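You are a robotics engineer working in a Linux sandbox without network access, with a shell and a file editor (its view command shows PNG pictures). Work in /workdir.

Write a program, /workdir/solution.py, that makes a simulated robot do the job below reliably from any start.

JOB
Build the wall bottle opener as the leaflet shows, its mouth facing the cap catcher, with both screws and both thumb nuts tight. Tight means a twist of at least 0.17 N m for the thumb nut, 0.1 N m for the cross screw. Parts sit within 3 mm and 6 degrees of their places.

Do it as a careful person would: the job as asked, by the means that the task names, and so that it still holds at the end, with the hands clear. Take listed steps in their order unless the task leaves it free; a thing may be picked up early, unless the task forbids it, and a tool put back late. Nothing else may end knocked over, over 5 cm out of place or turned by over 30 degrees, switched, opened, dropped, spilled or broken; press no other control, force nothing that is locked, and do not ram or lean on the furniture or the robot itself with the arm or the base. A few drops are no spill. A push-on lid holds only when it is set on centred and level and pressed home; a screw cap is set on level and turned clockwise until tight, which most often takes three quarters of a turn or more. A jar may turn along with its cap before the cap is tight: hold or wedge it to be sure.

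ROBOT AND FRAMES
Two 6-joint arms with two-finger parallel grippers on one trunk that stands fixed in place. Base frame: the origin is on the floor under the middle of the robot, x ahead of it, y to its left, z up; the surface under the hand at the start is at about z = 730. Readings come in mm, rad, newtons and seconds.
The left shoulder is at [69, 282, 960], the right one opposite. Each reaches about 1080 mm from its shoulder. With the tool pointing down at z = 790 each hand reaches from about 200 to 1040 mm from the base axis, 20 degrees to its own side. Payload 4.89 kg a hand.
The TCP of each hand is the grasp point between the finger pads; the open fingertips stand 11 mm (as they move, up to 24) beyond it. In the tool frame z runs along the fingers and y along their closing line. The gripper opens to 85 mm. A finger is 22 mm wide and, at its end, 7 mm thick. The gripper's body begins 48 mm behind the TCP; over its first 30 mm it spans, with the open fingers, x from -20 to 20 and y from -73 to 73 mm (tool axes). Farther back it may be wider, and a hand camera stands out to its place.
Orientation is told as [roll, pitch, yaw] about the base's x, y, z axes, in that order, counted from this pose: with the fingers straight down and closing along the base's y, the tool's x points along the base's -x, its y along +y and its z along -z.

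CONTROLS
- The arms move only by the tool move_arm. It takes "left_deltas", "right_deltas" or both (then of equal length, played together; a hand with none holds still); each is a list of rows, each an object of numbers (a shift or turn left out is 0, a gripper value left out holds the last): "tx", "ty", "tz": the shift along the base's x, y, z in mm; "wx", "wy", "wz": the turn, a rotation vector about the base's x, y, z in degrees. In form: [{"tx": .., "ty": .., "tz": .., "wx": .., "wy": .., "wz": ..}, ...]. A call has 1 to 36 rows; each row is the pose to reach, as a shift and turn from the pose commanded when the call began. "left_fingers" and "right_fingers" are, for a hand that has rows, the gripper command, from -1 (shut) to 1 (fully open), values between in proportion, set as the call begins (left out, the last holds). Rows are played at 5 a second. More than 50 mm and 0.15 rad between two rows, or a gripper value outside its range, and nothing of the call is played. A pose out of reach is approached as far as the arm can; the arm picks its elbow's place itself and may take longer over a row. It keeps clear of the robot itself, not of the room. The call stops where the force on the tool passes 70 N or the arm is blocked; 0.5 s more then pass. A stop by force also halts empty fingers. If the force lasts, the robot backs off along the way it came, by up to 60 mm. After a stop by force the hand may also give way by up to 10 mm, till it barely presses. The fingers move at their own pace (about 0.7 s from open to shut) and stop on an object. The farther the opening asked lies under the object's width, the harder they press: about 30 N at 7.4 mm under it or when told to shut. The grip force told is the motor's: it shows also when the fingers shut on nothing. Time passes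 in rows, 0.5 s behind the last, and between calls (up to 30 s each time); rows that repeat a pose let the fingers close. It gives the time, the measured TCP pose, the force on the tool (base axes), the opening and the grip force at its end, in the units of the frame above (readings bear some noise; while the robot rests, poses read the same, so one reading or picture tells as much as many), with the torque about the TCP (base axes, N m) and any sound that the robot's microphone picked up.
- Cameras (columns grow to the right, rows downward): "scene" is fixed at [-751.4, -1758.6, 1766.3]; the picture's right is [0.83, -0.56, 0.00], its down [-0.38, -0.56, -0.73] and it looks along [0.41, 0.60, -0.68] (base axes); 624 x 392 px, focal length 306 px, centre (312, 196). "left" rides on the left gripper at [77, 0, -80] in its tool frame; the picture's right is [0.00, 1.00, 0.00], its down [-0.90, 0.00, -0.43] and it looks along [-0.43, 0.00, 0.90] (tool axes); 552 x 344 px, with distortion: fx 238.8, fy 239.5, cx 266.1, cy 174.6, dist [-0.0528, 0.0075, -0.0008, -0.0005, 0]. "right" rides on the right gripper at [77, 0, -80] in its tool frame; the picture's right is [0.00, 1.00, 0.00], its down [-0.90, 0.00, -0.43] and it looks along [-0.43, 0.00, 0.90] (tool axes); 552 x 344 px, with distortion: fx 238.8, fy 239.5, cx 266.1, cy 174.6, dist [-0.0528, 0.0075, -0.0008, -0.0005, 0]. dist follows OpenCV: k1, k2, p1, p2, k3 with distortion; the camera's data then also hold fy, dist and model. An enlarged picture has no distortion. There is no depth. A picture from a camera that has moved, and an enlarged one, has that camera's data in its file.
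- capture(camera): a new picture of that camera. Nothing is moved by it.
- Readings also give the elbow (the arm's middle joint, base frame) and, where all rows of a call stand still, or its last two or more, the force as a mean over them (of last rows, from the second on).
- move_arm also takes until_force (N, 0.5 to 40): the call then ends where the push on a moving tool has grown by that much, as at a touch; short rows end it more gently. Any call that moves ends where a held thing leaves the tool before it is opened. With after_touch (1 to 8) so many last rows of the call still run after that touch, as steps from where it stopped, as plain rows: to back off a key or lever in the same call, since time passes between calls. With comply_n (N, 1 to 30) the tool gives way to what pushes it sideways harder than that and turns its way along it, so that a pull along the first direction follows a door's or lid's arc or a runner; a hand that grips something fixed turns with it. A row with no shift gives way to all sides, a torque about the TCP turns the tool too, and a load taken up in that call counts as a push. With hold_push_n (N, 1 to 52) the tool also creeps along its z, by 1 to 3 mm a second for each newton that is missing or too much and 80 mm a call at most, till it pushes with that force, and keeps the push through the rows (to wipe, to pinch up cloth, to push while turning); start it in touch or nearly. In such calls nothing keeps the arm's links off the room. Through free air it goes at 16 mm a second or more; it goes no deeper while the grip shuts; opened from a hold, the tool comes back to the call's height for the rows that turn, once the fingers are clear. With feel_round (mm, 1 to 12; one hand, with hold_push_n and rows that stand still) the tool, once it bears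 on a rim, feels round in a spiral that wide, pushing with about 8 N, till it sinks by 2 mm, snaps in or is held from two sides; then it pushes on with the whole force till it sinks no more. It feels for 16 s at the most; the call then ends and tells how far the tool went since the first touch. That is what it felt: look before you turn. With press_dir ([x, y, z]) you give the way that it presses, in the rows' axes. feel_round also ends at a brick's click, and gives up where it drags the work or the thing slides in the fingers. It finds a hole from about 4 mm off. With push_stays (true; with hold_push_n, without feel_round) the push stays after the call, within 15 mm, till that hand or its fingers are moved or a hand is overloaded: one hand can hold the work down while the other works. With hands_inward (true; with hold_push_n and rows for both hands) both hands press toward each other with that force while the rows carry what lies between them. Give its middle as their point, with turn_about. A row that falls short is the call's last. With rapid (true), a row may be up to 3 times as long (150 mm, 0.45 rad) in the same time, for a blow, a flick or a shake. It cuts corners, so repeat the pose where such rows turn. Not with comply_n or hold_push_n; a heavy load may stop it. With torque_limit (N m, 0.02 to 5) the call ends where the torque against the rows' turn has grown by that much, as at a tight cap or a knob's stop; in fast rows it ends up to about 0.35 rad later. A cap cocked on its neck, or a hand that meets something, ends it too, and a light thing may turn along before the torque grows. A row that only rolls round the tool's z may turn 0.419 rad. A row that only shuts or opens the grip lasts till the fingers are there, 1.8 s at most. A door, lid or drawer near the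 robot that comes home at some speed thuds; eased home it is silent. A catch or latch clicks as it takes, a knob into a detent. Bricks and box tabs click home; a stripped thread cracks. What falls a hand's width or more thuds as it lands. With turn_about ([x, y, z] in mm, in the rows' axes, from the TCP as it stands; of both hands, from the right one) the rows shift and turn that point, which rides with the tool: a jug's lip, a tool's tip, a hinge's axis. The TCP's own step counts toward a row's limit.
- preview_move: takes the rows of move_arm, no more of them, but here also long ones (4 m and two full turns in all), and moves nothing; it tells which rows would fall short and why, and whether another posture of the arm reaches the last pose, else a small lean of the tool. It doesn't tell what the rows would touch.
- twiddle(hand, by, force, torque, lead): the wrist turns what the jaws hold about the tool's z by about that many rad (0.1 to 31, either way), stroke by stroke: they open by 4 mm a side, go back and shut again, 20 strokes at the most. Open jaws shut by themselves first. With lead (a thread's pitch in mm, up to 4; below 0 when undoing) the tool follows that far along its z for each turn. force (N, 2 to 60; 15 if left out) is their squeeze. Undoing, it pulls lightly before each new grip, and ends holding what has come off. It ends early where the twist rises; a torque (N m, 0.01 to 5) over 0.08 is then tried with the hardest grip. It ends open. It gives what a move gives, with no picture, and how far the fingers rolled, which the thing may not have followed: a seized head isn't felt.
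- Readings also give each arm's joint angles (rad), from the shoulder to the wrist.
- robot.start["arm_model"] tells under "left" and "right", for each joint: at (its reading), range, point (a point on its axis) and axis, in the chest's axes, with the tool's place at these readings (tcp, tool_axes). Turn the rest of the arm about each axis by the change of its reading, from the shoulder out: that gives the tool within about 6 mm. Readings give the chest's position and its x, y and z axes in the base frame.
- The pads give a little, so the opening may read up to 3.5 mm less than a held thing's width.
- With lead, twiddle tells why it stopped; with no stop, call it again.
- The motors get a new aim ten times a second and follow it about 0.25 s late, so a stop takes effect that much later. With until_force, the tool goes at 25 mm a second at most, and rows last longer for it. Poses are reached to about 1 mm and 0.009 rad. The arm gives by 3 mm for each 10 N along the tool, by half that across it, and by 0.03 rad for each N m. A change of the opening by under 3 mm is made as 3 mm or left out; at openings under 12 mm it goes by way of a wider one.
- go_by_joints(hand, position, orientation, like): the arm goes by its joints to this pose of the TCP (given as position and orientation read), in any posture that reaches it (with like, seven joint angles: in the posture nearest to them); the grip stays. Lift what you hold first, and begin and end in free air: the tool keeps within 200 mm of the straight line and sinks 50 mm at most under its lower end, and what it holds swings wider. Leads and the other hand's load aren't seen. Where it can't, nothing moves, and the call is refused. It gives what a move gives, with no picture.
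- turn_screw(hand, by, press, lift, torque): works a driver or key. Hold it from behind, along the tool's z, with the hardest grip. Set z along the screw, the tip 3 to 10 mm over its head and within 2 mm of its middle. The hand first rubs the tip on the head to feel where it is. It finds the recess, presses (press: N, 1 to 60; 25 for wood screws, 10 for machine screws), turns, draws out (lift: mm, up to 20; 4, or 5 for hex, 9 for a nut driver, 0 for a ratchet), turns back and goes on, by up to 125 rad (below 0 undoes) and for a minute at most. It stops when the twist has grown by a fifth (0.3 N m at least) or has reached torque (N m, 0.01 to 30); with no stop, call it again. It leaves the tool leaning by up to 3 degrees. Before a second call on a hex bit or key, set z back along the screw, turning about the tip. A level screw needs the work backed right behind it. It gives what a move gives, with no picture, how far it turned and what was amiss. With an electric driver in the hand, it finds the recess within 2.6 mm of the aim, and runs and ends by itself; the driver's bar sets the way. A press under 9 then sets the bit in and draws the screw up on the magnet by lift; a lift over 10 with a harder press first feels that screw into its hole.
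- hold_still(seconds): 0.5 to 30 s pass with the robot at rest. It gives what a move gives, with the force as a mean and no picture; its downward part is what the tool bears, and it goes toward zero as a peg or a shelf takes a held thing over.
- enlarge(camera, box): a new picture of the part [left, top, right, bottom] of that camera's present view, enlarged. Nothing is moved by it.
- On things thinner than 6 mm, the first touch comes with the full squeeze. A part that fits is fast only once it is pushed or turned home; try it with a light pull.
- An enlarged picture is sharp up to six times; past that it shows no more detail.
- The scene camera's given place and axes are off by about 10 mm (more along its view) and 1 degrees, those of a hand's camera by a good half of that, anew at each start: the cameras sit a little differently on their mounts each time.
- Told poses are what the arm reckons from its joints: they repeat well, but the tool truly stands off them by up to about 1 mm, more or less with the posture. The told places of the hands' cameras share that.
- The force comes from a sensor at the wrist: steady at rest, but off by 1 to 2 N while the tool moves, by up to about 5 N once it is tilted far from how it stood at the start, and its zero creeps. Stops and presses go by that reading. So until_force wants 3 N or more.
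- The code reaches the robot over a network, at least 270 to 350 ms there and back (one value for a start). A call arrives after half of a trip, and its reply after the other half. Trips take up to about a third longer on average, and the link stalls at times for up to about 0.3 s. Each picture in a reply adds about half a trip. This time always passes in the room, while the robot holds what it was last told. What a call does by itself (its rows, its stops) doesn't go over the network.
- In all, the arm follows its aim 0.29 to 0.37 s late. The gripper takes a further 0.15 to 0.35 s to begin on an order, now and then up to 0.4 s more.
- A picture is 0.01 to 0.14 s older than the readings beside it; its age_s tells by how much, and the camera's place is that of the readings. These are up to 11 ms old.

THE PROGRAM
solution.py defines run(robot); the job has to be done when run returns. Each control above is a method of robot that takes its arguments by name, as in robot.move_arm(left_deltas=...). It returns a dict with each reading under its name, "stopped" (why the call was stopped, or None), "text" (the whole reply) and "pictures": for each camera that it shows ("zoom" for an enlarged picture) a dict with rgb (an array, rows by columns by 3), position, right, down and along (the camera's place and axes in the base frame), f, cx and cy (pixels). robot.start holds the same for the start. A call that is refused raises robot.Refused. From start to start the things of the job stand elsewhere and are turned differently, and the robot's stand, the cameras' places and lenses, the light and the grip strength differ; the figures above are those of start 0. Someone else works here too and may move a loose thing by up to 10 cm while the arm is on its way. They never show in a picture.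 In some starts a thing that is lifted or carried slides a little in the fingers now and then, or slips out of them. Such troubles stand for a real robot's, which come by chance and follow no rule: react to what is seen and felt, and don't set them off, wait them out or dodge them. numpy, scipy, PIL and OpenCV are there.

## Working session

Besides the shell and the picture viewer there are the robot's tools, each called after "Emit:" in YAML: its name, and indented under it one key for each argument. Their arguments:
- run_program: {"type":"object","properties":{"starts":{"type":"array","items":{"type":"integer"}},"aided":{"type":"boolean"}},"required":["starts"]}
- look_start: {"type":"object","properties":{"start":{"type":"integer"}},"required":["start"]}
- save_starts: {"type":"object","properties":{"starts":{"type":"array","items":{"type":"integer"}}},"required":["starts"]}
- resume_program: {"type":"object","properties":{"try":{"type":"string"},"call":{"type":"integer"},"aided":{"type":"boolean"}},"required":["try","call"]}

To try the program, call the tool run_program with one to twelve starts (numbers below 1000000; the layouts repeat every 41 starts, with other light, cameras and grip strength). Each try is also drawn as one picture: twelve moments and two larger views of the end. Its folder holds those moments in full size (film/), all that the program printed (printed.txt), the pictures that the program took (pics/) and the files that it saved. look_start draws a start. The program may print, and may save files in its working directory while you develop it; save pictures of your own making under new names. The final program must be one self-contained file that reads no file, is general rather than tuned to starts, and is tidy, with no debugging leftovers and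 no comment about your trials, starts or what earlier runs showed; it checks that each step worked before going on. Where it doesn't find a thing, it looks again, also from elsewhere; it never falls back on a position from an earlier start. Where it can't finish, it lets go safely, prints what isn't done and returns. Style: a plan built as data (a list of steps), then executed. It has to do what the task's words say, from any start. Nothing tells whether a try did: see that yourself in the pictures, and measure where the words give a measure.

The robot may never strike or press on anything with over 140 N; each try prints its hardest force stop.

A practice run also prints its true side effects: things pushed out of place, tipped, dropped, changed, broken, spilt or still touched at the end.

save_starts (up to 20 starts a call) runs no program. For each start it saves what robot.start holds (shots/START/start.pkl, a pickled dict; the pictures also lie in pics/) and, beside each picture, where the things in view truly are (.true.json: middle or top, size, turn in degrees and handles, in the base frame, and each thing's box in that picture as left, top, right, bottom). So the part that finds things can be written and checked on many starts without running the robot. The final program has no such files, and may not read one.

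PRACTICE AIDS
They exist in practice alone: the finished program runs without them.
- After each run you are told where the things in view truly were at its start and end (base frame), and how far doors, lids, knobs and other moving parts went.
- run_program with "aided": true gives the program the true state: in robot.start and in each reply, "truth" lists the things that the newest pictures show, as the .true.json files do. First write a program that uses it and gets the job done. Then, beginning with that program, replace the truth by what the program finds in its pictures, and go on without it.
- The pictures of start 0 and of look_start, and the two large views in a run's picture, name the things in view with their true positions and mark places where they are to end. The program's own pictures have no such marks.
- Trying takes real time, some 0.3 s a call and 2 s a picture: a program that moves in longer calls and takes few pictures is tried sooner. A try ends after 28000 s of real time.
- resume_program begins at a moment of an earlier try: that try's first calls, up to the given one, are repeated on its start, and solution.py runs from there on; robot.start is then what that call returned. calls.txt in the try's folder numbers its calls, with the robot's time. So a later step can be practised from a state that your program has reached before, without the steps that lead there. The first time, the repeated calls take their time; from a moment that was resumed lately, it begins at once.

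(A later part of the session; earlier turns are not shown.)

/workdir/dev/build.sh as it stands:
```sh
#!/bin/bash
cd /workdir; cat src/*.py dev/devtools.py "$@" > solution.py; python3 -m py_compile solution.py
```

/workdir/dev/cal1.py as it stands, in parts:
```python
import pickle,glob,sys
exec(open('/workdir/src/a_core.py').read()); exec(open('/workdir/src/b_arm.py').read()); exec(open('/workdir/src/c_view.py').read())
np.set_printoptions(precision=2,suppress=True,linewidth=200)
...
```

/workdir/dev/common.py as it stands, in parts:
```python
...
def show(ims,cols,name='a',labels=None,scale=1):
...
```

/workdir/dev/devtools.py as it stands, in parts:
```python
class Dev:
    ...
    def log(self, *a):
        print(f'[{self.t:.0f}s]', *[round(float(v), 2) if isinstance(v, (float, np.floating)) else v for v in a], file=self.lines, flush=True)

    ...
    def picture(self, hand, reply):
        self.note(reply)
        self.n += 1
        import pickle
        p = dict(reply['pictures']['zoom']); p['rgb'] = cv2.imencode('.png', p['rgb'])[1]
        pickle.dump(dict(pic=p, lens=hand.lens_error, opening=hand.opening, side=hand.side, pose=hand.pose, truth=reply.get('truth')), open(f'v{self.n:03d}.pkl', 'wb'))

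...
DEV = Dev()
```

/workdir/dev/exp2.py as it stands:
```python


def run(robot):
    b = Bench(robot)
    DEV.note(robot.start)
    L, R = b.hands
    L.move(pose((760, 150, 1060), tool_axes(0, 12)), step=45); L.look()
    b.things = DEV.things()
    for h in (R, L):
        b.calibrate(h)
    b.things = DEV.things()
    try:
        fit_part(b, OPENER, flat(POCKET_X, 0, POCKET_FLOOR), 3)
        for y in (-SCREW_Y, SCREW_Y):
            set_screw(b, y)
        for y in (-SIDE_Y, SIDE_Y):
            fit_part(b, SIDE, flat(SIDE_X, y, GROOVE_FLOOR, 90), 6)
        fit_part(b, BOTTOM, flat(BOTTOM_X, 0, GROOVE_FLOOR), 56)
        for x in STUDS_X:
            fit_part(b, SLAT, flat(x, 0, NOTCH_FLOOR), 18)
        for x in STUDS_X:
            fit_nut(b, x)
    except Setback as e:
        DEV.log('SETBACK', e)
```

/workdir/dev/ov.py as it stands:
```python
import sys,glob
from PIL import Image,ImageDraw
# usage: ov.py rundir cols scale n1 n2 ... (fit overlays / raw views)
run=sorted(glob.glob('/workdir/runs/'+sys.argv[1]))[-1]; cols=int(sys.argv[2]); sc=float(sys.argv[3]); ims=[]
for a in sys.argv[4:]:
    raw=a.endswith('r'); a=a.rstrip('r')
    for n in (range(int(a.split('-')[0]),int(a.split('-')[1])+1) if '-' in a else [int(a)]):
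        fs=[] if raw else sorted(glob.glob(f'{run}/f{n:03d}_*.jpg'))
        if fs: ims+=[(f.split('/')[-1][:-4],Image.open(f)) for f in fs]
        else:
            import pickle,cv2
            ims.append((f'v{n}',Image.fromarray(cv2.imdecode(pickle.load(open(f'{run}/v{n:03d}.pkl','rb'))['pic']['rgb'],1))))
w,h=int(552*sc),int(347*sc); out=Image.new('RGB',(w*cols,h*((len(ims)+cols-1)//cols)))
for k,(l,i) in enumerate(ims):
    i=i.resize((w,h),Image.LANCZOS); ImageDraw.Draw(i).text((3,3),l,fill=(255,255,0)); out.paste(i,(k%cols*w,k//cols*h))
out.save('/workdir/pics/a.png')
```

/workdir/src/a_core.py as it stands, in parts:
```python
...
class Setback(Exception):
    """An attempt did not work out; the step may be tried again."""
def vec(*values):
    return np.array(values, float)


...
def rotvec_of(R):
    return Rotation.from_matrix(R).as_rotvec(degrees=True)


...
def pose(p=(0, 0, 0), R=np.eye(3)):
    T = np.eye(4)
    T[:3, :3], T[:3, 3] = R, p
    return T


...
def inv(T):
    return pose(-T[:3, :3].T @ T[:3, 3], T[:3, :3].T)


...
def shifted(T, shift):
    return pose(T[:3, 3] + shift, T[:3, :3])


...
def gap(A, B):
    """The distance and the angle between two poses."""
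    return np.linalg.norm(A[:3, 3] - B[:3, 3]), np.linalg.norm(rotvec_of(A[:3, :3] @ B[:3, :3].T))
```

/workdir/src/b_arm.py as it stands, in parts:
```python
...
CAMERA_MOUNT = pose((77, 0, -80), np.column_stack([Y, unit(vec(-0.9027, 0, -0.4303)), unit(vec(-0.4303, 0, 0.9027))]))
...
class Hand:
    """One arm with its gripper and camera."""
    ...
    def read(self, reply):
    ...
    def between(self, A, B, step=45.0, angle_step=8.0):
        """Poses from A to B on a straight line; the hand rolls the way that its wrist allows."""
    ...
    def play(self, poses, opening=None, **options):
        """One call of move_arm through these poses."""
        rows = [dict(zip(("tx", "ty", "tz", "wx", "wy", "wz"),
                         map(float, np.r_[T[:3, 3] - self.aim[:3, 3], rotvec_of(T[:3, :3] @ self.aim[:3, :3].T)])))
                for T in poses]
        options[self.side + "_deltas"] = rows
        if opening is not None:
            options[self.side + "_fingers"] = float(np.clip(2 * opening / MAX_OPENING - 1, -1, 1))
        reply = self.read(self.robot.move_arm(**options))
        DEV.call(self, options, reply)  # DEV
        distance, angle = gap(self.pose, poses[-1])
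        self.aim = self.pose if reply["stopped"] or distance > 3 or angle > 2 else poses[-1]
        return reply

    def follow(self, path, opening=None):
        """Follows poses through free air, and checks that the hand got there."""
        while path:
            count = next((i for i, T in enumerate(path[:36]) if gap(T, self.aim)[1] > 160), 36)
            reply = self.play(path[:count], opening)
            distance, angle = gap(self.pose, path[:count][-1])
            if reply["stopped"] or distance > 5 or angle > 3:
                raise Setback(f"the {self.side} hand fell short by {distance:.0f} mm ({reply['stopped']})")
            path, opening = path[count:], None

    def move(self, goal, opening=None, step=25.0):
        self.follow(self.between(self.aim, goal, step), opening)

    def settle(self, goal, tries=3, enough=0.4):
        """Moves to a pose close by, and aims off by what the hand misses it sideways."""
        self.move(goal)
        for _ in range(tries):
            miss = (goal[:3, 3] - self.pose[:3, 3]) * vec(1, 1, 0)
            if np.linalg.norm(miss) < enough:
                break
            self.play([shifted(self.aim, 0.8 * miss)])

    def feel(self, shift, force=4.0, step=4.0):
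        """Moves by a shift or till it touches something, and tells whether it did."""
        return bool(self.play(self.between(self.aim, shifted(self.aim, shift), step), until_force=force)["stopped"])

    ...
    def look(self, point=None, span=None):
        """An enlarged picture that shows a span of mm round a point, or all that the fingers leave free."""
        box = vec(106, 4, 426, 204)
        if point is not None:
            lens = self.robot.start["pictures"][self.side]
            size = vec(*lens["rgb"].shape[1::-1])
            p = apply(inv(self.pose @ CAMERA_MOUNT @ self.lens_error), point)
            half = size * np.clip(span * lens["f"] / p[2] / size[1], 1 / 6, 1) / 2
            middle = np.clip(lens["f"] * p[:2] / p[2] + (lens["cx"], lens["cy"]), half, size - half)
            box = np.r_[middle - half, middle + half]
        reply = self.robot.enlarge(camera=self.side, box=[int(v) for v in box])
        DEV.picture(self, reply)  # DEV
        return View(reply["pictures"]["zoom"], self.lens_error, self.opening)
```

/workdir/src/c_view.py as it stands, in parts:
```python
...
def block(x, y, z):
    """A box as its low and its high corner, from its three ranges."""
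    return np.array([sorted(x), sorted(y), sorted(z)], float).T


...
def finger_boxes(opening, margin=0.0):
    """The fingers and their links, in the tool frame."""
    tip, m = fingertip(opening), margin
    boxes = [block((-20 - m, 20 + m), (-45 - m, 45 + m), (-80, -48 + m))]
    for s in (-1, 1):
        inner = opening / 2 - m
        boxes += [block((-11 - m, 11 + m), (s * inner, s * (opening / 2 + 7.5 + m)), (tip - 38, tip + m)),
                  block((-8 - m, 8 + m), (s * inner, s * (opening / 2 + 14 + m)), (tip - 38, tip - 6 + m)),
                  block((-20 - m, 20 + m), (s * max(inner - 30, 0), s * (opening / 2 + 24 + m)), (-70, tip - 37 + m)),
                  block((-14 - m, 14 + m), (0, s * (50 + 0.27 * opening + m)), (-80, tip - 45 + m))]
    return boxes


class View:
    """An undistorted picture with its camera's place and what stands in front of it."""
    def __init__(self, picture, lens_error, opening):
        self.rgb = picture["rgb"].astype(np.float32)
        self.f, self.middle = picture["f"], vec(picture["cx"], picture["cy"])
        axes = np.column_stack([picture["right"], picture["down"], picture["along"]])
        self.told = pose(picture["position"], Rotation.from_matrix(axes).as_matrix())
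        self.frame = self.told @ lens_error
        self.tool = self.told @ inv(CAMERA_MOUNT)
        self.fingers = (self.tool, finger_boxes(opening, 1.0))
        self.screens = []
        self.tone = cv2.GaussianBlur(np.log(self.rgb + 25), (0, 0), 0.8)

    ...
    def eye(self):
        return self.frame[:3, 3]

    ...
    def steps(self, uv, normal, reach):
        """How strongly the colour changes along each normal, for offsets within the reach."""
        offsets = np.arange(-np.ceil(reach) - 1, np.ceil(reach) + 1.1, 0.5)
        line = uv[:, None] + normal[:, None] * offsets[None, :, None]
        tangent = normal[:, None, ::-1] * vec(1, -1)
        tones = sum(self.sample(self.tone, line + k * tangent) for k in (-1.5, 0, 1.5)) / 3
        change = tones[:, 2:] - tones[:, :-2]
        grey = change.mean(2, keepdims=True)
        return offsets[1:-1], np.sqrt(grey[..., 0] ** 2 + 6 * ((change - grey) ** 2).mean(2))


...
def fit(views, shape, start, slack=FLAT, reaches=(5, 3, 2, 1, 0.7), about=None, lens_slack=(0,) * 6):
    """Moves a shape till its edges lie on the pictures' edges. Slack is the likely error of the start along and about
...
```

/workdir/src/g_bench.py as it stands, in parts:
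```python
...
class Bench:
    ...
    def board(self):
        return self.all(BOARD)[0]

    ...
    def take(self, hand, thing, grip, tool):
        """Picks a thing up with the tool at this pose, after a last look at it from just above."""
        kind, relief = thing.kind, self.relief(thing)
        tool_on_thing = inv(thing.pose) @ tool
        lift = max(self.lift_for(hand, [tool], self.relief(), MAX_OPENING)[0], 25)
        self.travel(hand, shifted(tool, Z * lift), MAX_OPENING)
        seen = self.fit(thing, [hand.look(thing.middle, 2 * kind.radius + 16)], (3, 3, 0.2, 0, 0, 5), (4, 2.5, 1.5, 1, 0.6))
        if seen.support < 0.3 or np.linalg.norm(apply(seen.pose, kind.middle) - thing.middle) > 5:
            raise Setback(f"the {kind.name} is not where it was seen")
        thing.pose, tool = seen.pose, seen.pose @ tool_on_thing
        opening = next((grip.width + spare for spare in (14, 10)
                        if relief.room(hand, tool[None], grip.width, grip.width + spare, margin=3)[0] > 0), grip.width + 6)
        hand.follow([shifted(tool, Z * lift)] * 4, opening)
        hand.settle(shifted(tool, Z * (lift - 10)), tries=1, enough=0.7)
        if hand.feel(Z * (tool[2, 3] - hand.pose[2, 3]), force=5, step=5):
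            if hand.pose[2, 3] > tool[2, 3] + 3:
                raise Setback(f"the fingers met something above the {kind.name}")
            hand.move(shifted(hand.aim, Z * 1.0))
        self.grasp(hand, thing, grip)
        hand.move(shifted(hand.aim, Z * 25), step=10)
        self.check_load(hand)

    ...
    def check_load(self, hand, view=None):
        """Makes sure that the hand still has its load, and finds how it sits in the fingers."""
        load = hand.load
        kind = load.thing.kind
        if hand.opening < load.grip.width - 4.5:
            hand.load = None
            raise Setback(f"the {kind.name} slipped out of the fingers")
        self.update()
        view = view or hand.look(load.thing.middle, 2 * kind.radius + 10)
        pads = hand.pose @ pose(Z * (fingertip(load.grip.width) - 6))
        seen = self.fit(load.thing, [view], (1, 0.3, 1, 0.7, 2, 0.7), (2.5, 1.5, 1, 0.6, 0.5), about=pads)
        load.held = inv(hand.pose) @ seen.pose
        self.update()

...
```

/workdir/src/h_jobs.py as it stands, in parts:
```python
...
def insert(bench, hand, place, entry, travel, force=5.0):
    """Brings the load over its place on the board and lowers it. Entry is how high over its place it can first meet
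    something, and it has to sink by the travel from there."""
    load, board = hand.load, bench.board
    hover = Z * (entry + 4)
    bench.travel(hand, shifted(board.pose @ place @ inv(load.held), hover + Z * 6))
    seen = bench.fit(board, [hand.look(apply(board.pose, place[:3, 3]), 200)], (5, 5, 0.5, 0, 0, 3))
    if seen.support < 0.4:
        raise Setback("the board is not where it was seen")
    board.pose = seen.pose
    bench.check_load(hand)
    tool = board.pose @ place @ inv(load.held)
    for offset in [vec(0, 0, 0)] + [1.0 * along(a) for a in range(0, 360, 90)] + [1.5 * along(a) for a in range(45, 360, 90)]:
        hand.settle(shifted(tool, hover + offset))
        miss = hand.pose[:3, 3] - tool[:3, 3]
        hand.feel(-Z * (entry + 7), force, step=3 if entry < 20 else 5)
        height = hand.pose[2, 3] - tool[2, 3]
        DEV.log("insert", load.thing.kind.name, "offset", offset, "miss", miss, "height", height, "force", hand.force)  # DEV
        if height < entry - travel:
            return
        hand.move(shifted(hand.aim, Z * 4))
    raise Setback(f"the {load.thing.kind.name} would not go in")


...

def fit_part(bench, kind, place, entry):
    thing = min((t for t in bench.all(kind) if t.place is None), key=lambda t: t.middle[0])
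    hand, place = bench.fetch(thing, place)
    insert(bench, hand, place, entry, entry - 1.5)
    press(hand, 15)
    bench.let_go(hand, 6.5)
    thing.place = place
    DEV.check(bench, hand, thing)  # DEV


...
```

```bash
cd /workdir; d=$(ls -d runs/*_start0 | tail -1); ls $d | head -5; cut -c1-330 $d/log.txt
```

```text
calls.txt
f005_backboard.jpg
f009_backboard.jpg
f011_opener.jpg
f012_opener.jpg
[22s]   fit v005 backboard support 0.93 2531 at [744.51  71.17 770.71] moved [ 0.51  1.17 -0.29] [0.  0.  0.1]
[22s] lens right [-2.99  4.16 -2.39] [ 0.12 -0.3  -0.25] [744.51  71.17 729.71]
[46s]   fit v009 backboard support 0.98 2535 at [742.73  69.86 771.8 ] moved [-1.78 -1.31  0.8 ] [0.   0.   0.07]
[46s] lens left [-0.78  4.03 -2.29] [ 0.4  -0.45  0.25] [742.73  69.86 730.8 ]
[61s]   fit v011 opener support 0.85 477 at [542.97 288.68 748.52] moved [-0.01 -0.01  0.03] [ 0.   -0.03 -0.  ]
[61s] leg opener right grip 1 last lean 0.0 0.0
[69s]   fit v012 opener support 0.8 243 at [544.24 290.03 745.96] moved [ 1.26  1.35 -0.04] [ 0.  0. -0.]
[78s] grasp opener right opening 42.0 of 40.6 force [-0.3  -0.09  0.53]
[79s]   fit v013 opener support 0.83 151 at [544.76 289.35 770.96] moved [ 1.13 -0.4  -0.19] [0.92 0.65 0.09]
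[85s]   fit v014 backboard support 1.0 129 at [744.44  70.81 770.26] moved [ 0.44  0.81 -0.74] [0.   0.   0.22]
[85s]   fit v015 opener support 0.59 153 at [744.49 143.87 775.5 ] moved [ 0.51 -1.28  0.15] [ 0.03 -0.55 -0.01]
[90s] insert opener offset [0. 0. 0.] miss [-0.01 -0.37  6.85] height 3.55 force [-0.4 -0.1 -1.4]
[98s] insert opener offset [1. 0. 0.] miss [ 1.09 -0.67  6.75] height 4.15 force [-0.5  0.  -2. ]
[106s] insert opener offset [0. 1. 0.] miss [-0.21  0.53  7.35] height 3.55 force [-0.3  0.1 -1.9]
[114s] insert opener offset [-1.  0.  0.] miss [-1.01 -0.87  6.45] height 3.65 force [ 0.3  0.3 -1.7]
[122s] insert opener offset [-0. -1.  0.] miss [-0.91 -1.07  7.25] height 3.55 force [ 0.4  0.  -1.8]
[130s] insert opener offset [1.06 1.06 0.  ] miss [1.89 1.13 7.35] height 3.55 force [ 0.1  0.4 -0.4]
[138s] insert opener offset [-1.06  1.06  0.  ] miss [-1.21  0.93  7.65] height 3.85 force [ 0.1 -0.2 -1.4]
[142s] insert opener offset [-1.06 -1.06  0.  ] miss [-1.41 -1.17  6.85] height 3.65 force [-0.1  0.  -1. ]
[150s] insert opener offset [ 1.06 -1.06  0.  ] miss [ 0.89 -1.47  7.05] height 4.15 force [-0.4 -0.1 -1.1]
[152s] SETBACK the opener would not go in
```

```bash
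cd /workdir && python3 dev/ov.py '012_*' 2 1.25 12-15; sed -n 44,56p runs/012_start0/calls.txt | cut -c1-200
```

```text
44 95.8 s move_arm
45 97.5 s move_arm
46 98.7 s move_arm
47 100.0 s move_arm
48 101.2 s move_arm
49 102.5 s move_arm
50 103.7 s move_arm
51 105.6 s move_arm
52 106.8 s move_arm
53 108.1 s move_arm
54 109.5 s move_arm
55 110.8 s move_arm
56 112.2 s move_arm
```

View /workdir/pics/a.png

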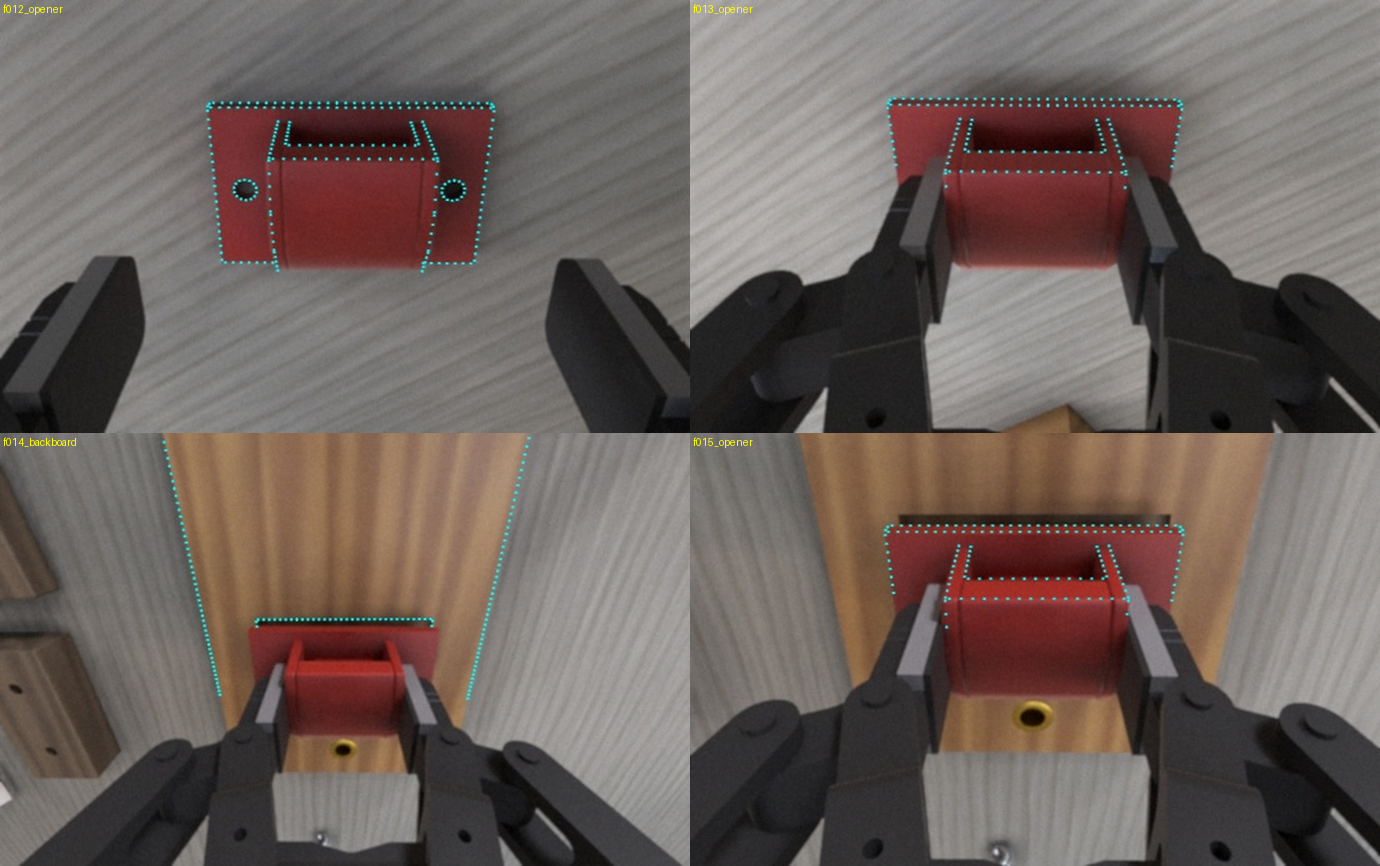

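```bash
cd /workdir && python3 - <<'E'
s=open('src/c_view.py').read()
old=s[s.index("        boxes += [block((-11 - m, 11 + m)"):s.index("    return boxes")]
new='''        boxes += [block((-11 - m, 11 + m), (s * inner, s * (opening / 2 + 7.5 + m)), (tip - 38, tip + m)),
                  block((-8 - m, 8 + m), (s * inner, s * (opening / 2 + 14 + m)), (tip - 38, tip - 6 + m)),
                  block((-14 - m, 14 + m), (s * inner, s * (opening / 2 + 27 + m)), (-70, tip - 39 + m)),
                  block((-20 - m, 20 + m), (s * 0.3 * inner, s * (62 + 0.12 * opening + m)), (-80, tip - 56 + m))]
'''
s=s.replace(old,new)
open('src/c_view.py','w').write(s)
s=open('src/b_arm.py').read()
s=s.replace('''distance > 3 or angle > 2 else''','''distance > 1.5 or angle > 1 else''')
old=s[s.index("    def settle("):s.index("    def feel(")]
new='''    def settle(self, goal):
        """Moves to a pose close by, and aims off once if the hand misses it sideways."""
        self.move(goal)
        miss = (goal[:3, 3] - self.pose[:3, 3]) * vec(1, 1, 0)
        if np.linalg.norm(miss) > 0.65:
            self.play([shifted(self.aim, 0.7 * miss)])

    def press(self, force, rows=5, **options):
        """Presses straight down."""
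        reply = self.play([self.aim] * rows, hold_push_n=force, press_dir=[0, 0, -1], **options)
        self.aim = self.pose
        DEV.log("  press", force, options, self.force, reply["stopped"], reply["text"].split("time:")[0][-300:].replace("\\n", " "))  # DEV

'''
s=s.replace(old,new)
open('src/b_arm.py','w').write(s)
s=open('src/g_bench.py').read()
s=s.replace("hand.settle(shifted(tool, Z * (lift - 10)), tries=1, enough=0.7)","hand.settle(shifted(tool, Z * (lift - 10)))")
old=s[s.index("        seen = self.fit(load.thing, [view], (1, 0.3"):s.index("        load.held = inv(hand.pose) @ seen.pose")]
new='''        near = self.fit(load.thing, [view], (0.5, 0.5, 0.3, 0.5, 1, 0.5), (1, 0.7, 0.5, 0.5), about=pads)
        far = self.fit(load.thing, [view], (2, 0.5, 2, 0.7, 4, 0.7), (3, 2, 1.5, 1, 0.6, 0.5), about=pads)
        seen = far if far.support > near.support + 0.08 else near
'''
s=s.replace(old,new)
open('src/g_bench.py','w').write(s)
s=open('src/h_jobs.py').read()
old=s[s.index("    for offset in [vec(0, 0, 0)]"):s.index("def fit_part")]
new='''    hand.settle(shifted(tool, hover))
    miss = hand.pose[:3, 3] - tool[:3, 3]
    hand.feel(-Z * (entry + 7), force, step=3 if entry < 20 else 5)
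    DEV.log("insert", load.thing.kind.name, "miss", miss, "at", hand.pose[:3, 3] - tool[:3, 3], "force", hand.force)  # DEV
    for _ in range(3):
        if hand.pose[2, 3] - tool[2, 3] < entry - travel:
            return
        hand.press(8, feel_round=3)
        DEV.log("  felt to", hand.pose[:3, 3] - tool[:3, 3], "force", hand.force)  # DEV
    raise Setback(f"the {load.thing.kind.name} would not go in")


'''
s=s.replace(old,new).replace("    press(hand, 15)\n","    hand.press(15)\n    DEV.log('  pressed to', (inv(bench.board.pose @ place) @ hand.pose @ hand.load.held)[:3, 3])  # DEV\n")
open('src/h_jobs.py','w').write(s)
E
dev/build.sh dev/exp2.py
```

```text
(no output)
```

Emit:
run_program:
  starts: [0]
  aided: true

```text
start 0: the program ran to its end; ended at 98 s after 42 calls; force stops 0; side effects: none; picture: runs/013_start0/film.png
truly, at the start (base frame, mm): oak backboard middle [744.0, 70.0, 771.0], turned -90.0 degrees; notched catcher side middle [615.0, -180.0, 766.0], turned -75.0 degrees; notched catcher side middle [627.0, -227.0, 766.0], turned -75.0 degrees; catcher bottom middle [640.0, -273.0, 762.0], turned -75.0 degrees; front slat middle [779.0, -195.0, 736.0], turned -35.0 degrees; front slat middle [849.0, -324.0, 736.0], turned -69.0 degrees; cast opener middle [544.0, 289.0, 746.0], turned 145.0 degrees; thumb nut middle [907.0, -14.0, 737.0], turned 29.0 degrees; thumb nut middle [616.0, 22.0, 737.0], turned 97.0 degrees; cross screw middle [864.0, 9.0, 734.0], turned 88.0 degrees; cross screw middle [758.0, 319.0, 734.0], turned 104.0 degrees; panel rack middle [627.0, -227.0, 743.0], turned -75.0 degrees; cross screwdriver middle [827.0, 419.0, 745.0], turned -20.0 degrees; opener blank middle [718.0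, 558.0, 741.0], turned 0.0 degrees; screw block middle [913.0, 180.0, 741.0], turned -90.0 degrees; backing square middle [663.0, 640.0, 736.0], turned -90.0 degrees
truly, at the end (base frame, mm): oak backboard middle [744.0, 70.0, 771.0], turned -90.0 degrees; notched catcher side middle [615.0, -180.0, 766.0], turned -75.0 degrees; notched catcher side middle [627.0, -227.0, 766.0], turned -75.0 degrees; catcher bottom middle [640.0, -273.0, 762.0], turned -75.0 degrees; front slat middle [779.0, -195.0, 736.0], turned -35.0 degrees; front slat middle [849.0, -324.0, 736.0], turned -69.0 degrees; cast opener middle [744.0, 146.0, 763.0], turned -90.0 degrees; thumb nut middle [907.0, -14.0, 737.0], turned 29.0 degrees; thumb nut middle [616.0, 22.0, 737.0], turned 97.0 degrees; cross screw middle [864.0, 9.0, 734.0], turned 88.0 degrees; cross screw middle [758.0, 319.0, 734.0], turned 104.0 degrees; screw block middle [913.0, 180.0, 741.0], turned -90.0 degrees; nut board middle [916.0, 58.0, 743.0], turned -86.0 degrees; cross screwdriver middle [827.0, 419.0, 745.0], turned -20.0 degrees; wall opener leaflet middle [1072.0, 55.0, 863.0], turned -92.0 degrees; backing square middle [663.0, 640.0, 736.0], turned -90.0 degrees
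```

```bash
cd /workdir; d=$(ls -d runs/*_start0 | tail -1); tail -n +5 $d/log.txt | cut -c1-330
```

```text
[61s]   fit v011 opener support 0.88 477 at [543.01 288.76 747.29] moved [-0. -0.  0.] [ 0. -0. -0.]
[61s] leg opener right grip 1 last lean 0.0 0.0
[70s]   fit v012 opener support 0.76 243 at [544.38 290.07 745.99] moved [ 1.38  1.31 -0.01] [ 0.    0.   -0.26]
[79s] grasp opener right opening 42.0 of 40.6 force [-0.21 -0.39  0.46]
[81s]   fit v013 opener support 0.81 157 at [544.28 290.01 771.11] moved [ 0.21  0.45 -0.18] [0.55 0.73 0.04]
[81s]   fit v013 opener support 0.81 158 at [544.3  289.99 770.99] moved [ 0.23  0.43 -0.29] [0.66 0.82 0.08]
[87s]   fit v014 backboard support 0.97 168 at [744.48  70.77 770.18] moved [ 0.48  0.77 -0.82] [0.   0.   0.23]
[87s]   fit v015 opener support 0.6 167 at [745.1  144.12 776.05] moved [ 0.71 -0.77 -0.01] [ 1.08 -0.4  -0.04]
[87s]   fit v015 opener support 0.53 169 at [745.2  143.58 775.83] moved [ 0.82 -1.31 -0.23] [-0.1  -0.26 -0.09]
[91s] insert opener miss [-0.47 -0.23  6.92] at [ 0.13 -0.23  1.02] force [-0.6 -0.5 -1.3]
[93s]   press 15 {} [-4.48 -3.59  9.91] None 
[93s]   pressed to [0.27 0.34 0.52]
[98s] SETBACK the right hand fell short by 8 mm (None)
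```

```bash
cd /workdir && cat > /tmp/v.py <<'E'
exec(open('/workdir/dev/common.py').read())
ims=[]
for n in (13,15):
    v,d=loadview('013_*',n)
    print(v.f,v.middle,d['opening'],(inv(d['pose'])@v.told)[:3,3])
    a=cv2.imread(glob.glob(f'runs/013_start0/f{n:03d}_op*')[0])[...,::-1]
    ims+=[cv2.resize(x[60:200,140:300],None,fx=4,fy=4,interpolation=cv2.INTER_CUBIC) for x in (v.rgb,a)]
show(ims,2)
E
cat >> dev/common.py <<'E'
def loadview(run,n):
    d=pickle.load(open(sorted(glob.glob('/workdir/runs/'+run))[-1]+f'/v{n:03d}.pkl','rb'))
    p=dict(d['pic']); p['rgb']=cv2.imdecode(p['rgb'],1)
    return View(p,d['lens'],d['opening']),d
E
python3 /tmp/v.py
```

```text
366.7 [265.5  86.7] 42.0 [ 76.59   0.47 -80.57]
366.7 [263.8  87.5] 42.0 [ 77.12  -0.48 -80.05]
```

View /workdir/pics/a.png

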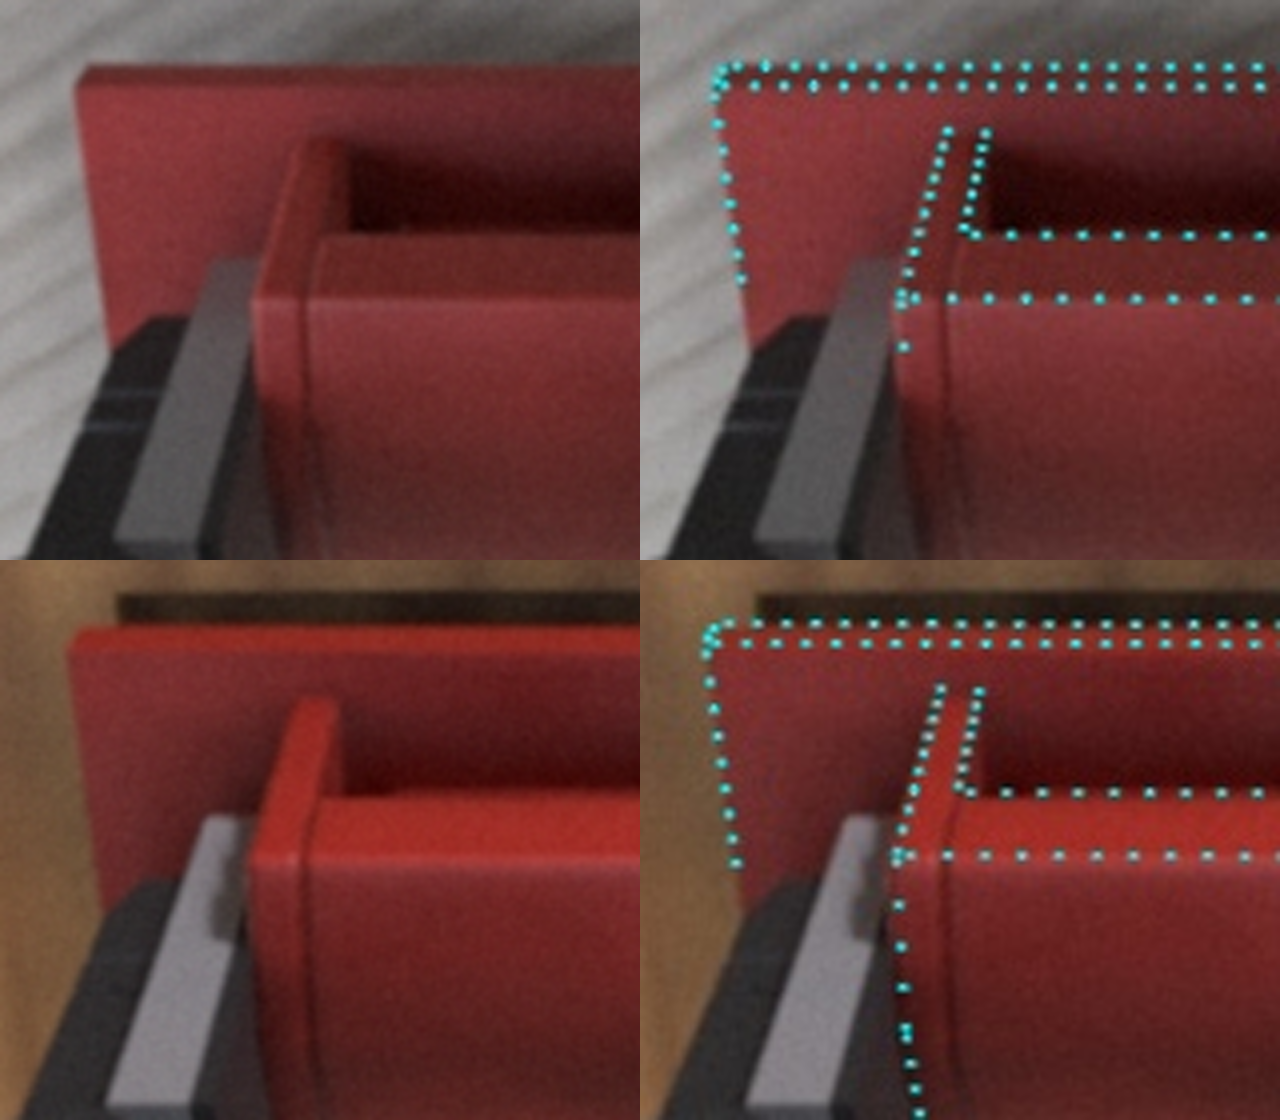

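```bash
cd /workdir && python3 - <<'E'
s=open('src/c_view.py').read()
s=s.replace("self.tone = cv2.GaussianBlur(np.log(self.rgb + 25), (0, 0), 0.8)","self.tone = cv2.GaussianBlur(self.rgb + 25, (0, 0), 0.8)")
s=s.replace("change = tones[:, 2:] - tones[:, :-2]","change = (tones[:, 2:] - tones[:, :-2]) / ndimage.uniform_filter1d(tones, 25, axis=1, mode=\"nearest\")[:, 1:-1]")
open('src/c_view.py','w').write(s)
s=open('src/b_arm.py').read()
s=s.replace('''        reply = self.robot.enlarge(camera=self.side, box=[int(v) for v in box])
''','''        before = self.pose  # DEV
        reply = self.read(self.robot.enlarge(camera=self.side, box=[int(v) for v in box]))
        DEV.log("    drift", self.pose[:3, 3] - before[:3, 3], gap(self.pose, before)[1], "aim", self.pose[:3, 3] - self.aim[:3, 3], "cam", (inv(self.pose) @ View(reply["pictures"]["zoom"], self.lens_error, 0).told)[:3, 3])  # DEV
''')
old=s[s.index("    def follow("):s.index("    def move(")]
new='''    def follow(self, path, opening=None):
        """Follows poses through free air, and checks that the hand got there."""
        while path:
            count = next((i for i, T in enumerate(path[:36]) if gap(T, self.aim)[1] > 160), 36)
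            end = path[:count][-1]
            reply = self.play(path[:count], opening)
            if not reply["stopped"] and 1.5 < gap(self.pose, end)[0] < 15:
                reply = self.play(self.between(self.aim, end, 10))
            distance, angle = gap(self.pose, end)
            if reply["stopped"] or distance > 4 or angle > 3:
                raise Setback(f"the {self.side} hand fell short by {distance:.0f} mm ({reply['stopped']})")
            path, opening = path[count:], None

'''
s=s.replace(old,new)
old=s[s.index("    def press("):s.index("    def feel(")]
new='''    def feel_round(self, width):
        """Feels for a hole right under the load."""
        reply = self.play([self.aim] * 3, hold_push_n=8, feel_round=width, press_dir=[0, 0, -1])
        DEV.log("  feel_round", self.force, reply["stopped"], reply["text"].replace("\\n", " ")[:60], "...", reply["text"].replace("\\n", " ")[-300:])  # DEV
        self.ease()

    def ease(self):
        """Gives way till nothing pushes on the hand."""
        for _ in range(3):
            self.aim = shifted(self.pose, -self.force * vec(0.15, 0.15, 0.3))
            if np.linalg.norm(self.force) < 3:
                break
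            self.play([self.pose])

'''
s=s.replace(old,new)
open('src/b_arm.py','w').write(s)
s=open('src/h_jobs.py').read()
s=s.replace("hand.press(8, feel_round=3)","hand.feel_round(3)").replace("    hand.press(15)\n","    hand.feel(-Z * 9, force=14, step=2)\n")
s=s.replace("@ hand.load.held)[:3, 3])  # DEV","@ hand.load.held)[:3, 3], hand.force)  # DEV")
open('src/h_jobs.py','w').write(s)
E
dev/build.sh dev/exp2.py
```

```text
(no output)
```

Emit:
run_program:
  starts: [0]
  aided: true

```text
start 0: the program crashed; ended at 3 s after 2 calls; force stops 0; side effects: none; picture: runs/014_start0/film.png
truly, at the start (base frame, mm): oak backboard middle [744.0, 70.0, 771.0], turned -90.0 degrees; notched catcher side middle [615.0, -180.0, 766.0], turned -75.0 degrees; notched catcher side middle [627.0, -227.0, 766.0], turned -75.0 degrees; catcher bottom middle [640.0, -273.0, 762.0], turned -75.0 degrees; front slat middle [779.0, -195.0, 736.0], turned -35.0 degrees; front slat middle [849.0, -324.0, 736.0], turned -69.0 degrees; cast opener middle [544.0, 289.0, 746.0], turned 145.0 degrees; thumb nut middle [907.0, -14.0, 737.0], turned 29.0 degrees; thumb nut middle [616.0, 22.0, 737.0], turned 97.0 degrees; cross screw middle [864.0, 9.0, 734.0], turned 88.0 degrees; cross screw middle [758.0, 319.0, 734.0], turned 104.0 degrees; panel rack middle [627.0, -227.0, 743.0], turned -75.0 degrees; cross screwdriver middle [827.0, 419.0, 745.0], turned -20.0 degrees; opener blank middle [718.0, 558.0, 741.0], turned 0.0 degrees; screw block middle [913.0, 180.0, 741.0], turned -90.0 degrees; backing square middle [663.0, 640.0, 736.0], turned -90.0 degrees
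truly, at the end (base frame, mm): oak backboard middle [744.0, 70.0, 771.0], turned -90.0 degrees; notched catcher side middle [615.0, -180.0, 766.0], turned -75.0 degrees; notched catcher side middle [627.0, -227.0, 766.0], turned -75.0 degrees; catcher bottom middle [640.0, -273.0, 762.0], turned -75.0 degrees; front slat middle [779.0, -195.0, 736.0], turned -35.0 degrees; front slat middle [849.0, -324.0, 736.0], turned -69.0 degrees; cast opener middle [544.0, 289.0, 746.0], turned 145.0 degrees; thumb nut middle [907.0, -14.0, 737.0], turned 29.0 degrees; thumb nut middle [616.0, 22.0, 737.0], turned 97.0 degrees; cross screw middle [864.0, 9.0, 734.0], turned 88.0 degrees; cross screw middle [758.0, 319.0, 734.0], turned 104.0 degrees; panel rack middle [627.0, -227.0, 743.0], turned -75.0 degrees; screw block middle [913.0, 180.0, 741.0], turned -90.0 degrees; nut board middle [916.0, 58.0, 743.0], turned -86.0 degrees; wall opener leaflet middle [1072.0, 55.0, 863.0], turned -92.0 degrees; cross screwdriver middle [827.0, 419.0, 745.0], turned -20.0 degrees
Traceback (most recent call last):
  File "solution.py", line 1239, in run
    L.move(pose((760, 150, 1060), tool_axes(0, 12)), step=45); L.look()
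                                                               ~~~~~~^^
  File "solution.py", line 246, in look
    reply = self.read(self.robot.enlarge(camera=self.side, box=[int(v) for v in box]))
  File "solution.py", line 129, in read
    R = Rotation.from_euler("xyz", reply[self.side + "_orientation"]).as_matrix() @ TOOL_DOWN
                                   ~~~~~^^^^^^^^^^^^^^^^^^^^^^^^^^^^
KeyError: 'left_orientation'
```

```bash
cd /workdir; d=$(ls -d runs/*_start0 | tail -1); grep drift $d/log.txt | head -14 | cut -c1-200;  grep -v drift $d/log.txt | tail -n +6 | cut -c1-400
```

```text
(no output)
```

```bash
cd /workdir && python3 - <<'E'
s=open('src/b_arm.py').read()
old=s[s.index("        before = self.pose  # DEV"):]
new='''        reply = self.robot.enlarge(camera=self.side, box=[int(v) for v in box])
        view = View(reply["pictures"]["zoom"], self.lens_error, self.opening)
        DEV.log("    drift", view.tool[:3, 3] - self.pose[:3, 3], gap(self.pose, view.tool)[1], "aim", view.tool[:3, 3] - self.aim[:3, 3])  # DEV
        self.pose = view.tool
        DEV.picture(self, reply)  # DEV
        return view
'''
s=s.replace(old,new)
open('src/b_arm.py','w').write(s)
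E
cat > /tmp/v.py <<'E'
exec(open('/workdir/dev/common.py').read())
np.set_printoptions(precision=4)
class Rb: pass
M=[]
for k in range(41):
    r=Rb(); r.start=pickle.load(open(f'shots/{k}/start.pkl','rb'))
    for s in('left','right'):
        h=Hand(r,s); p=r.start['pictures'][s]; v=View(p,np.eye(4),85); D=inv(h.pose@CAMERA_MOUNT)@v.told
        M.append(np.r_[D[:3,3],rotvec_of(D[:3,:3])])
print(np.mean(M,0),np.std(M,0)); print(p['right'],p['position'],p['f'],p['cx'])
E
python3 /tmp/v.py; dev/build.sh dev/exp2.py
```

```text
[-0.0406  0.1608  0.0407 -0.0034  0.001   0.0054] [0.6815 0.6309 1.0058 0.0611 0.0571 0.0483]
[-0.0021  1.     -0.0038] [ 465.4 -370.3 1143.9] 238.8 266.1
```

Emit:
run_program:
  starts: [0]
  aided: true

```text
start 0: the program ran to its end; ended at 632 s after 263 calls; force stops 0; side effects: wall slat1 is still touched; picture: runs/015_start0/film.png
truly, at the start (base frame, mm): oak backboard middle [744.0, 70.0, 771.0], turned -90.0 degrees; notched catcher side middle [615.0, -180.0, 766.0], turned -75.0 degrees; notched catcher side middle [627.0, -227.0, 766.0], turned -75.0 degrees; catcher bottom middle [640.0, -273.0, 762.0], turned -75.0 degrees; front slat middle [779.0, -195.0, 736.0], turned -35.0 degrees; front slat middle [849.0, -324.0, 736.0], turned -69.0 degrees; cast opener middle [544.0, 289.0, 746.0], turned 145.0 degrees; thumb nut middle [907.0, -14.0, 737.0], turned 29.0 degrees; thumb nut middle [616.0, 22.0, 737.0], turned 97.0 degrees; cross screw middle [864.0, 9.0, 734.0], turned 88.0 degrees; cross screw middle [758.0, 319.0, 734.0], turned 104.0 degrees; panel rack middle [627.0, -227.0, 743.0], turned -75.0 degrees; cross screwdriver middle [827.0, 419.0, 745.0], turned -20.0 degrees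; opener blank middle [718.0, 558.0, 741.0], turned 0.0 degrees; screw block middle [913.0, 180.0, 741.0], turned -90.0 degrees; backing square middle [663.0, 640.0, 736.0], turned -90.0 degrees
truly, at the end (base frame, mm): oak backboard middle [747.0, 60.0, 771.0], turned -88.0 degrees; notched catcher side middle [698.0, -36.0, 775.0], turned 2.0 degrees; notched catcher side middle [803.0, -30.0, 772.0], turned 2.0 degrees; catcher bottom middle [752.0, -70.0, 768.0], turned -88.0 degrees; front slat middle [749.0, -6.0, 801.0], turned -88.0 degrees; front slat middle [732.0, -52.0, 818.0], turned -90.0 degrees; cast opener middle [743.0, 135.0, 763.0], turned -88.0 degrees; thumb nut middle [907.0, -14.0, 737.0], turned 29.0 degrees; thumb nut middle [616.0, 22.0, 737.0], turned 97.0 degrees; cross screw middle [774.0, 136.0, 754.0], turned -13.0 degrees; cross screw middle [712.0, 133.0, 754.0], turned 167.0 degrees; panel rack middle [627.0, -227.0, 743.0], turned -75.0 degrees; nut board middle [916.0, 58.0, 743.0], turned -86.0 degrees; screw block middle [913.0, 180.0, 741.0], turned -90.0 degrees; wall opener leaflet middle [1072.0, 55.0, 863.0], turned -92.0 degrees; backing square middle [663.0, 640.0, 736.0], turned -90.0 degrees
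```

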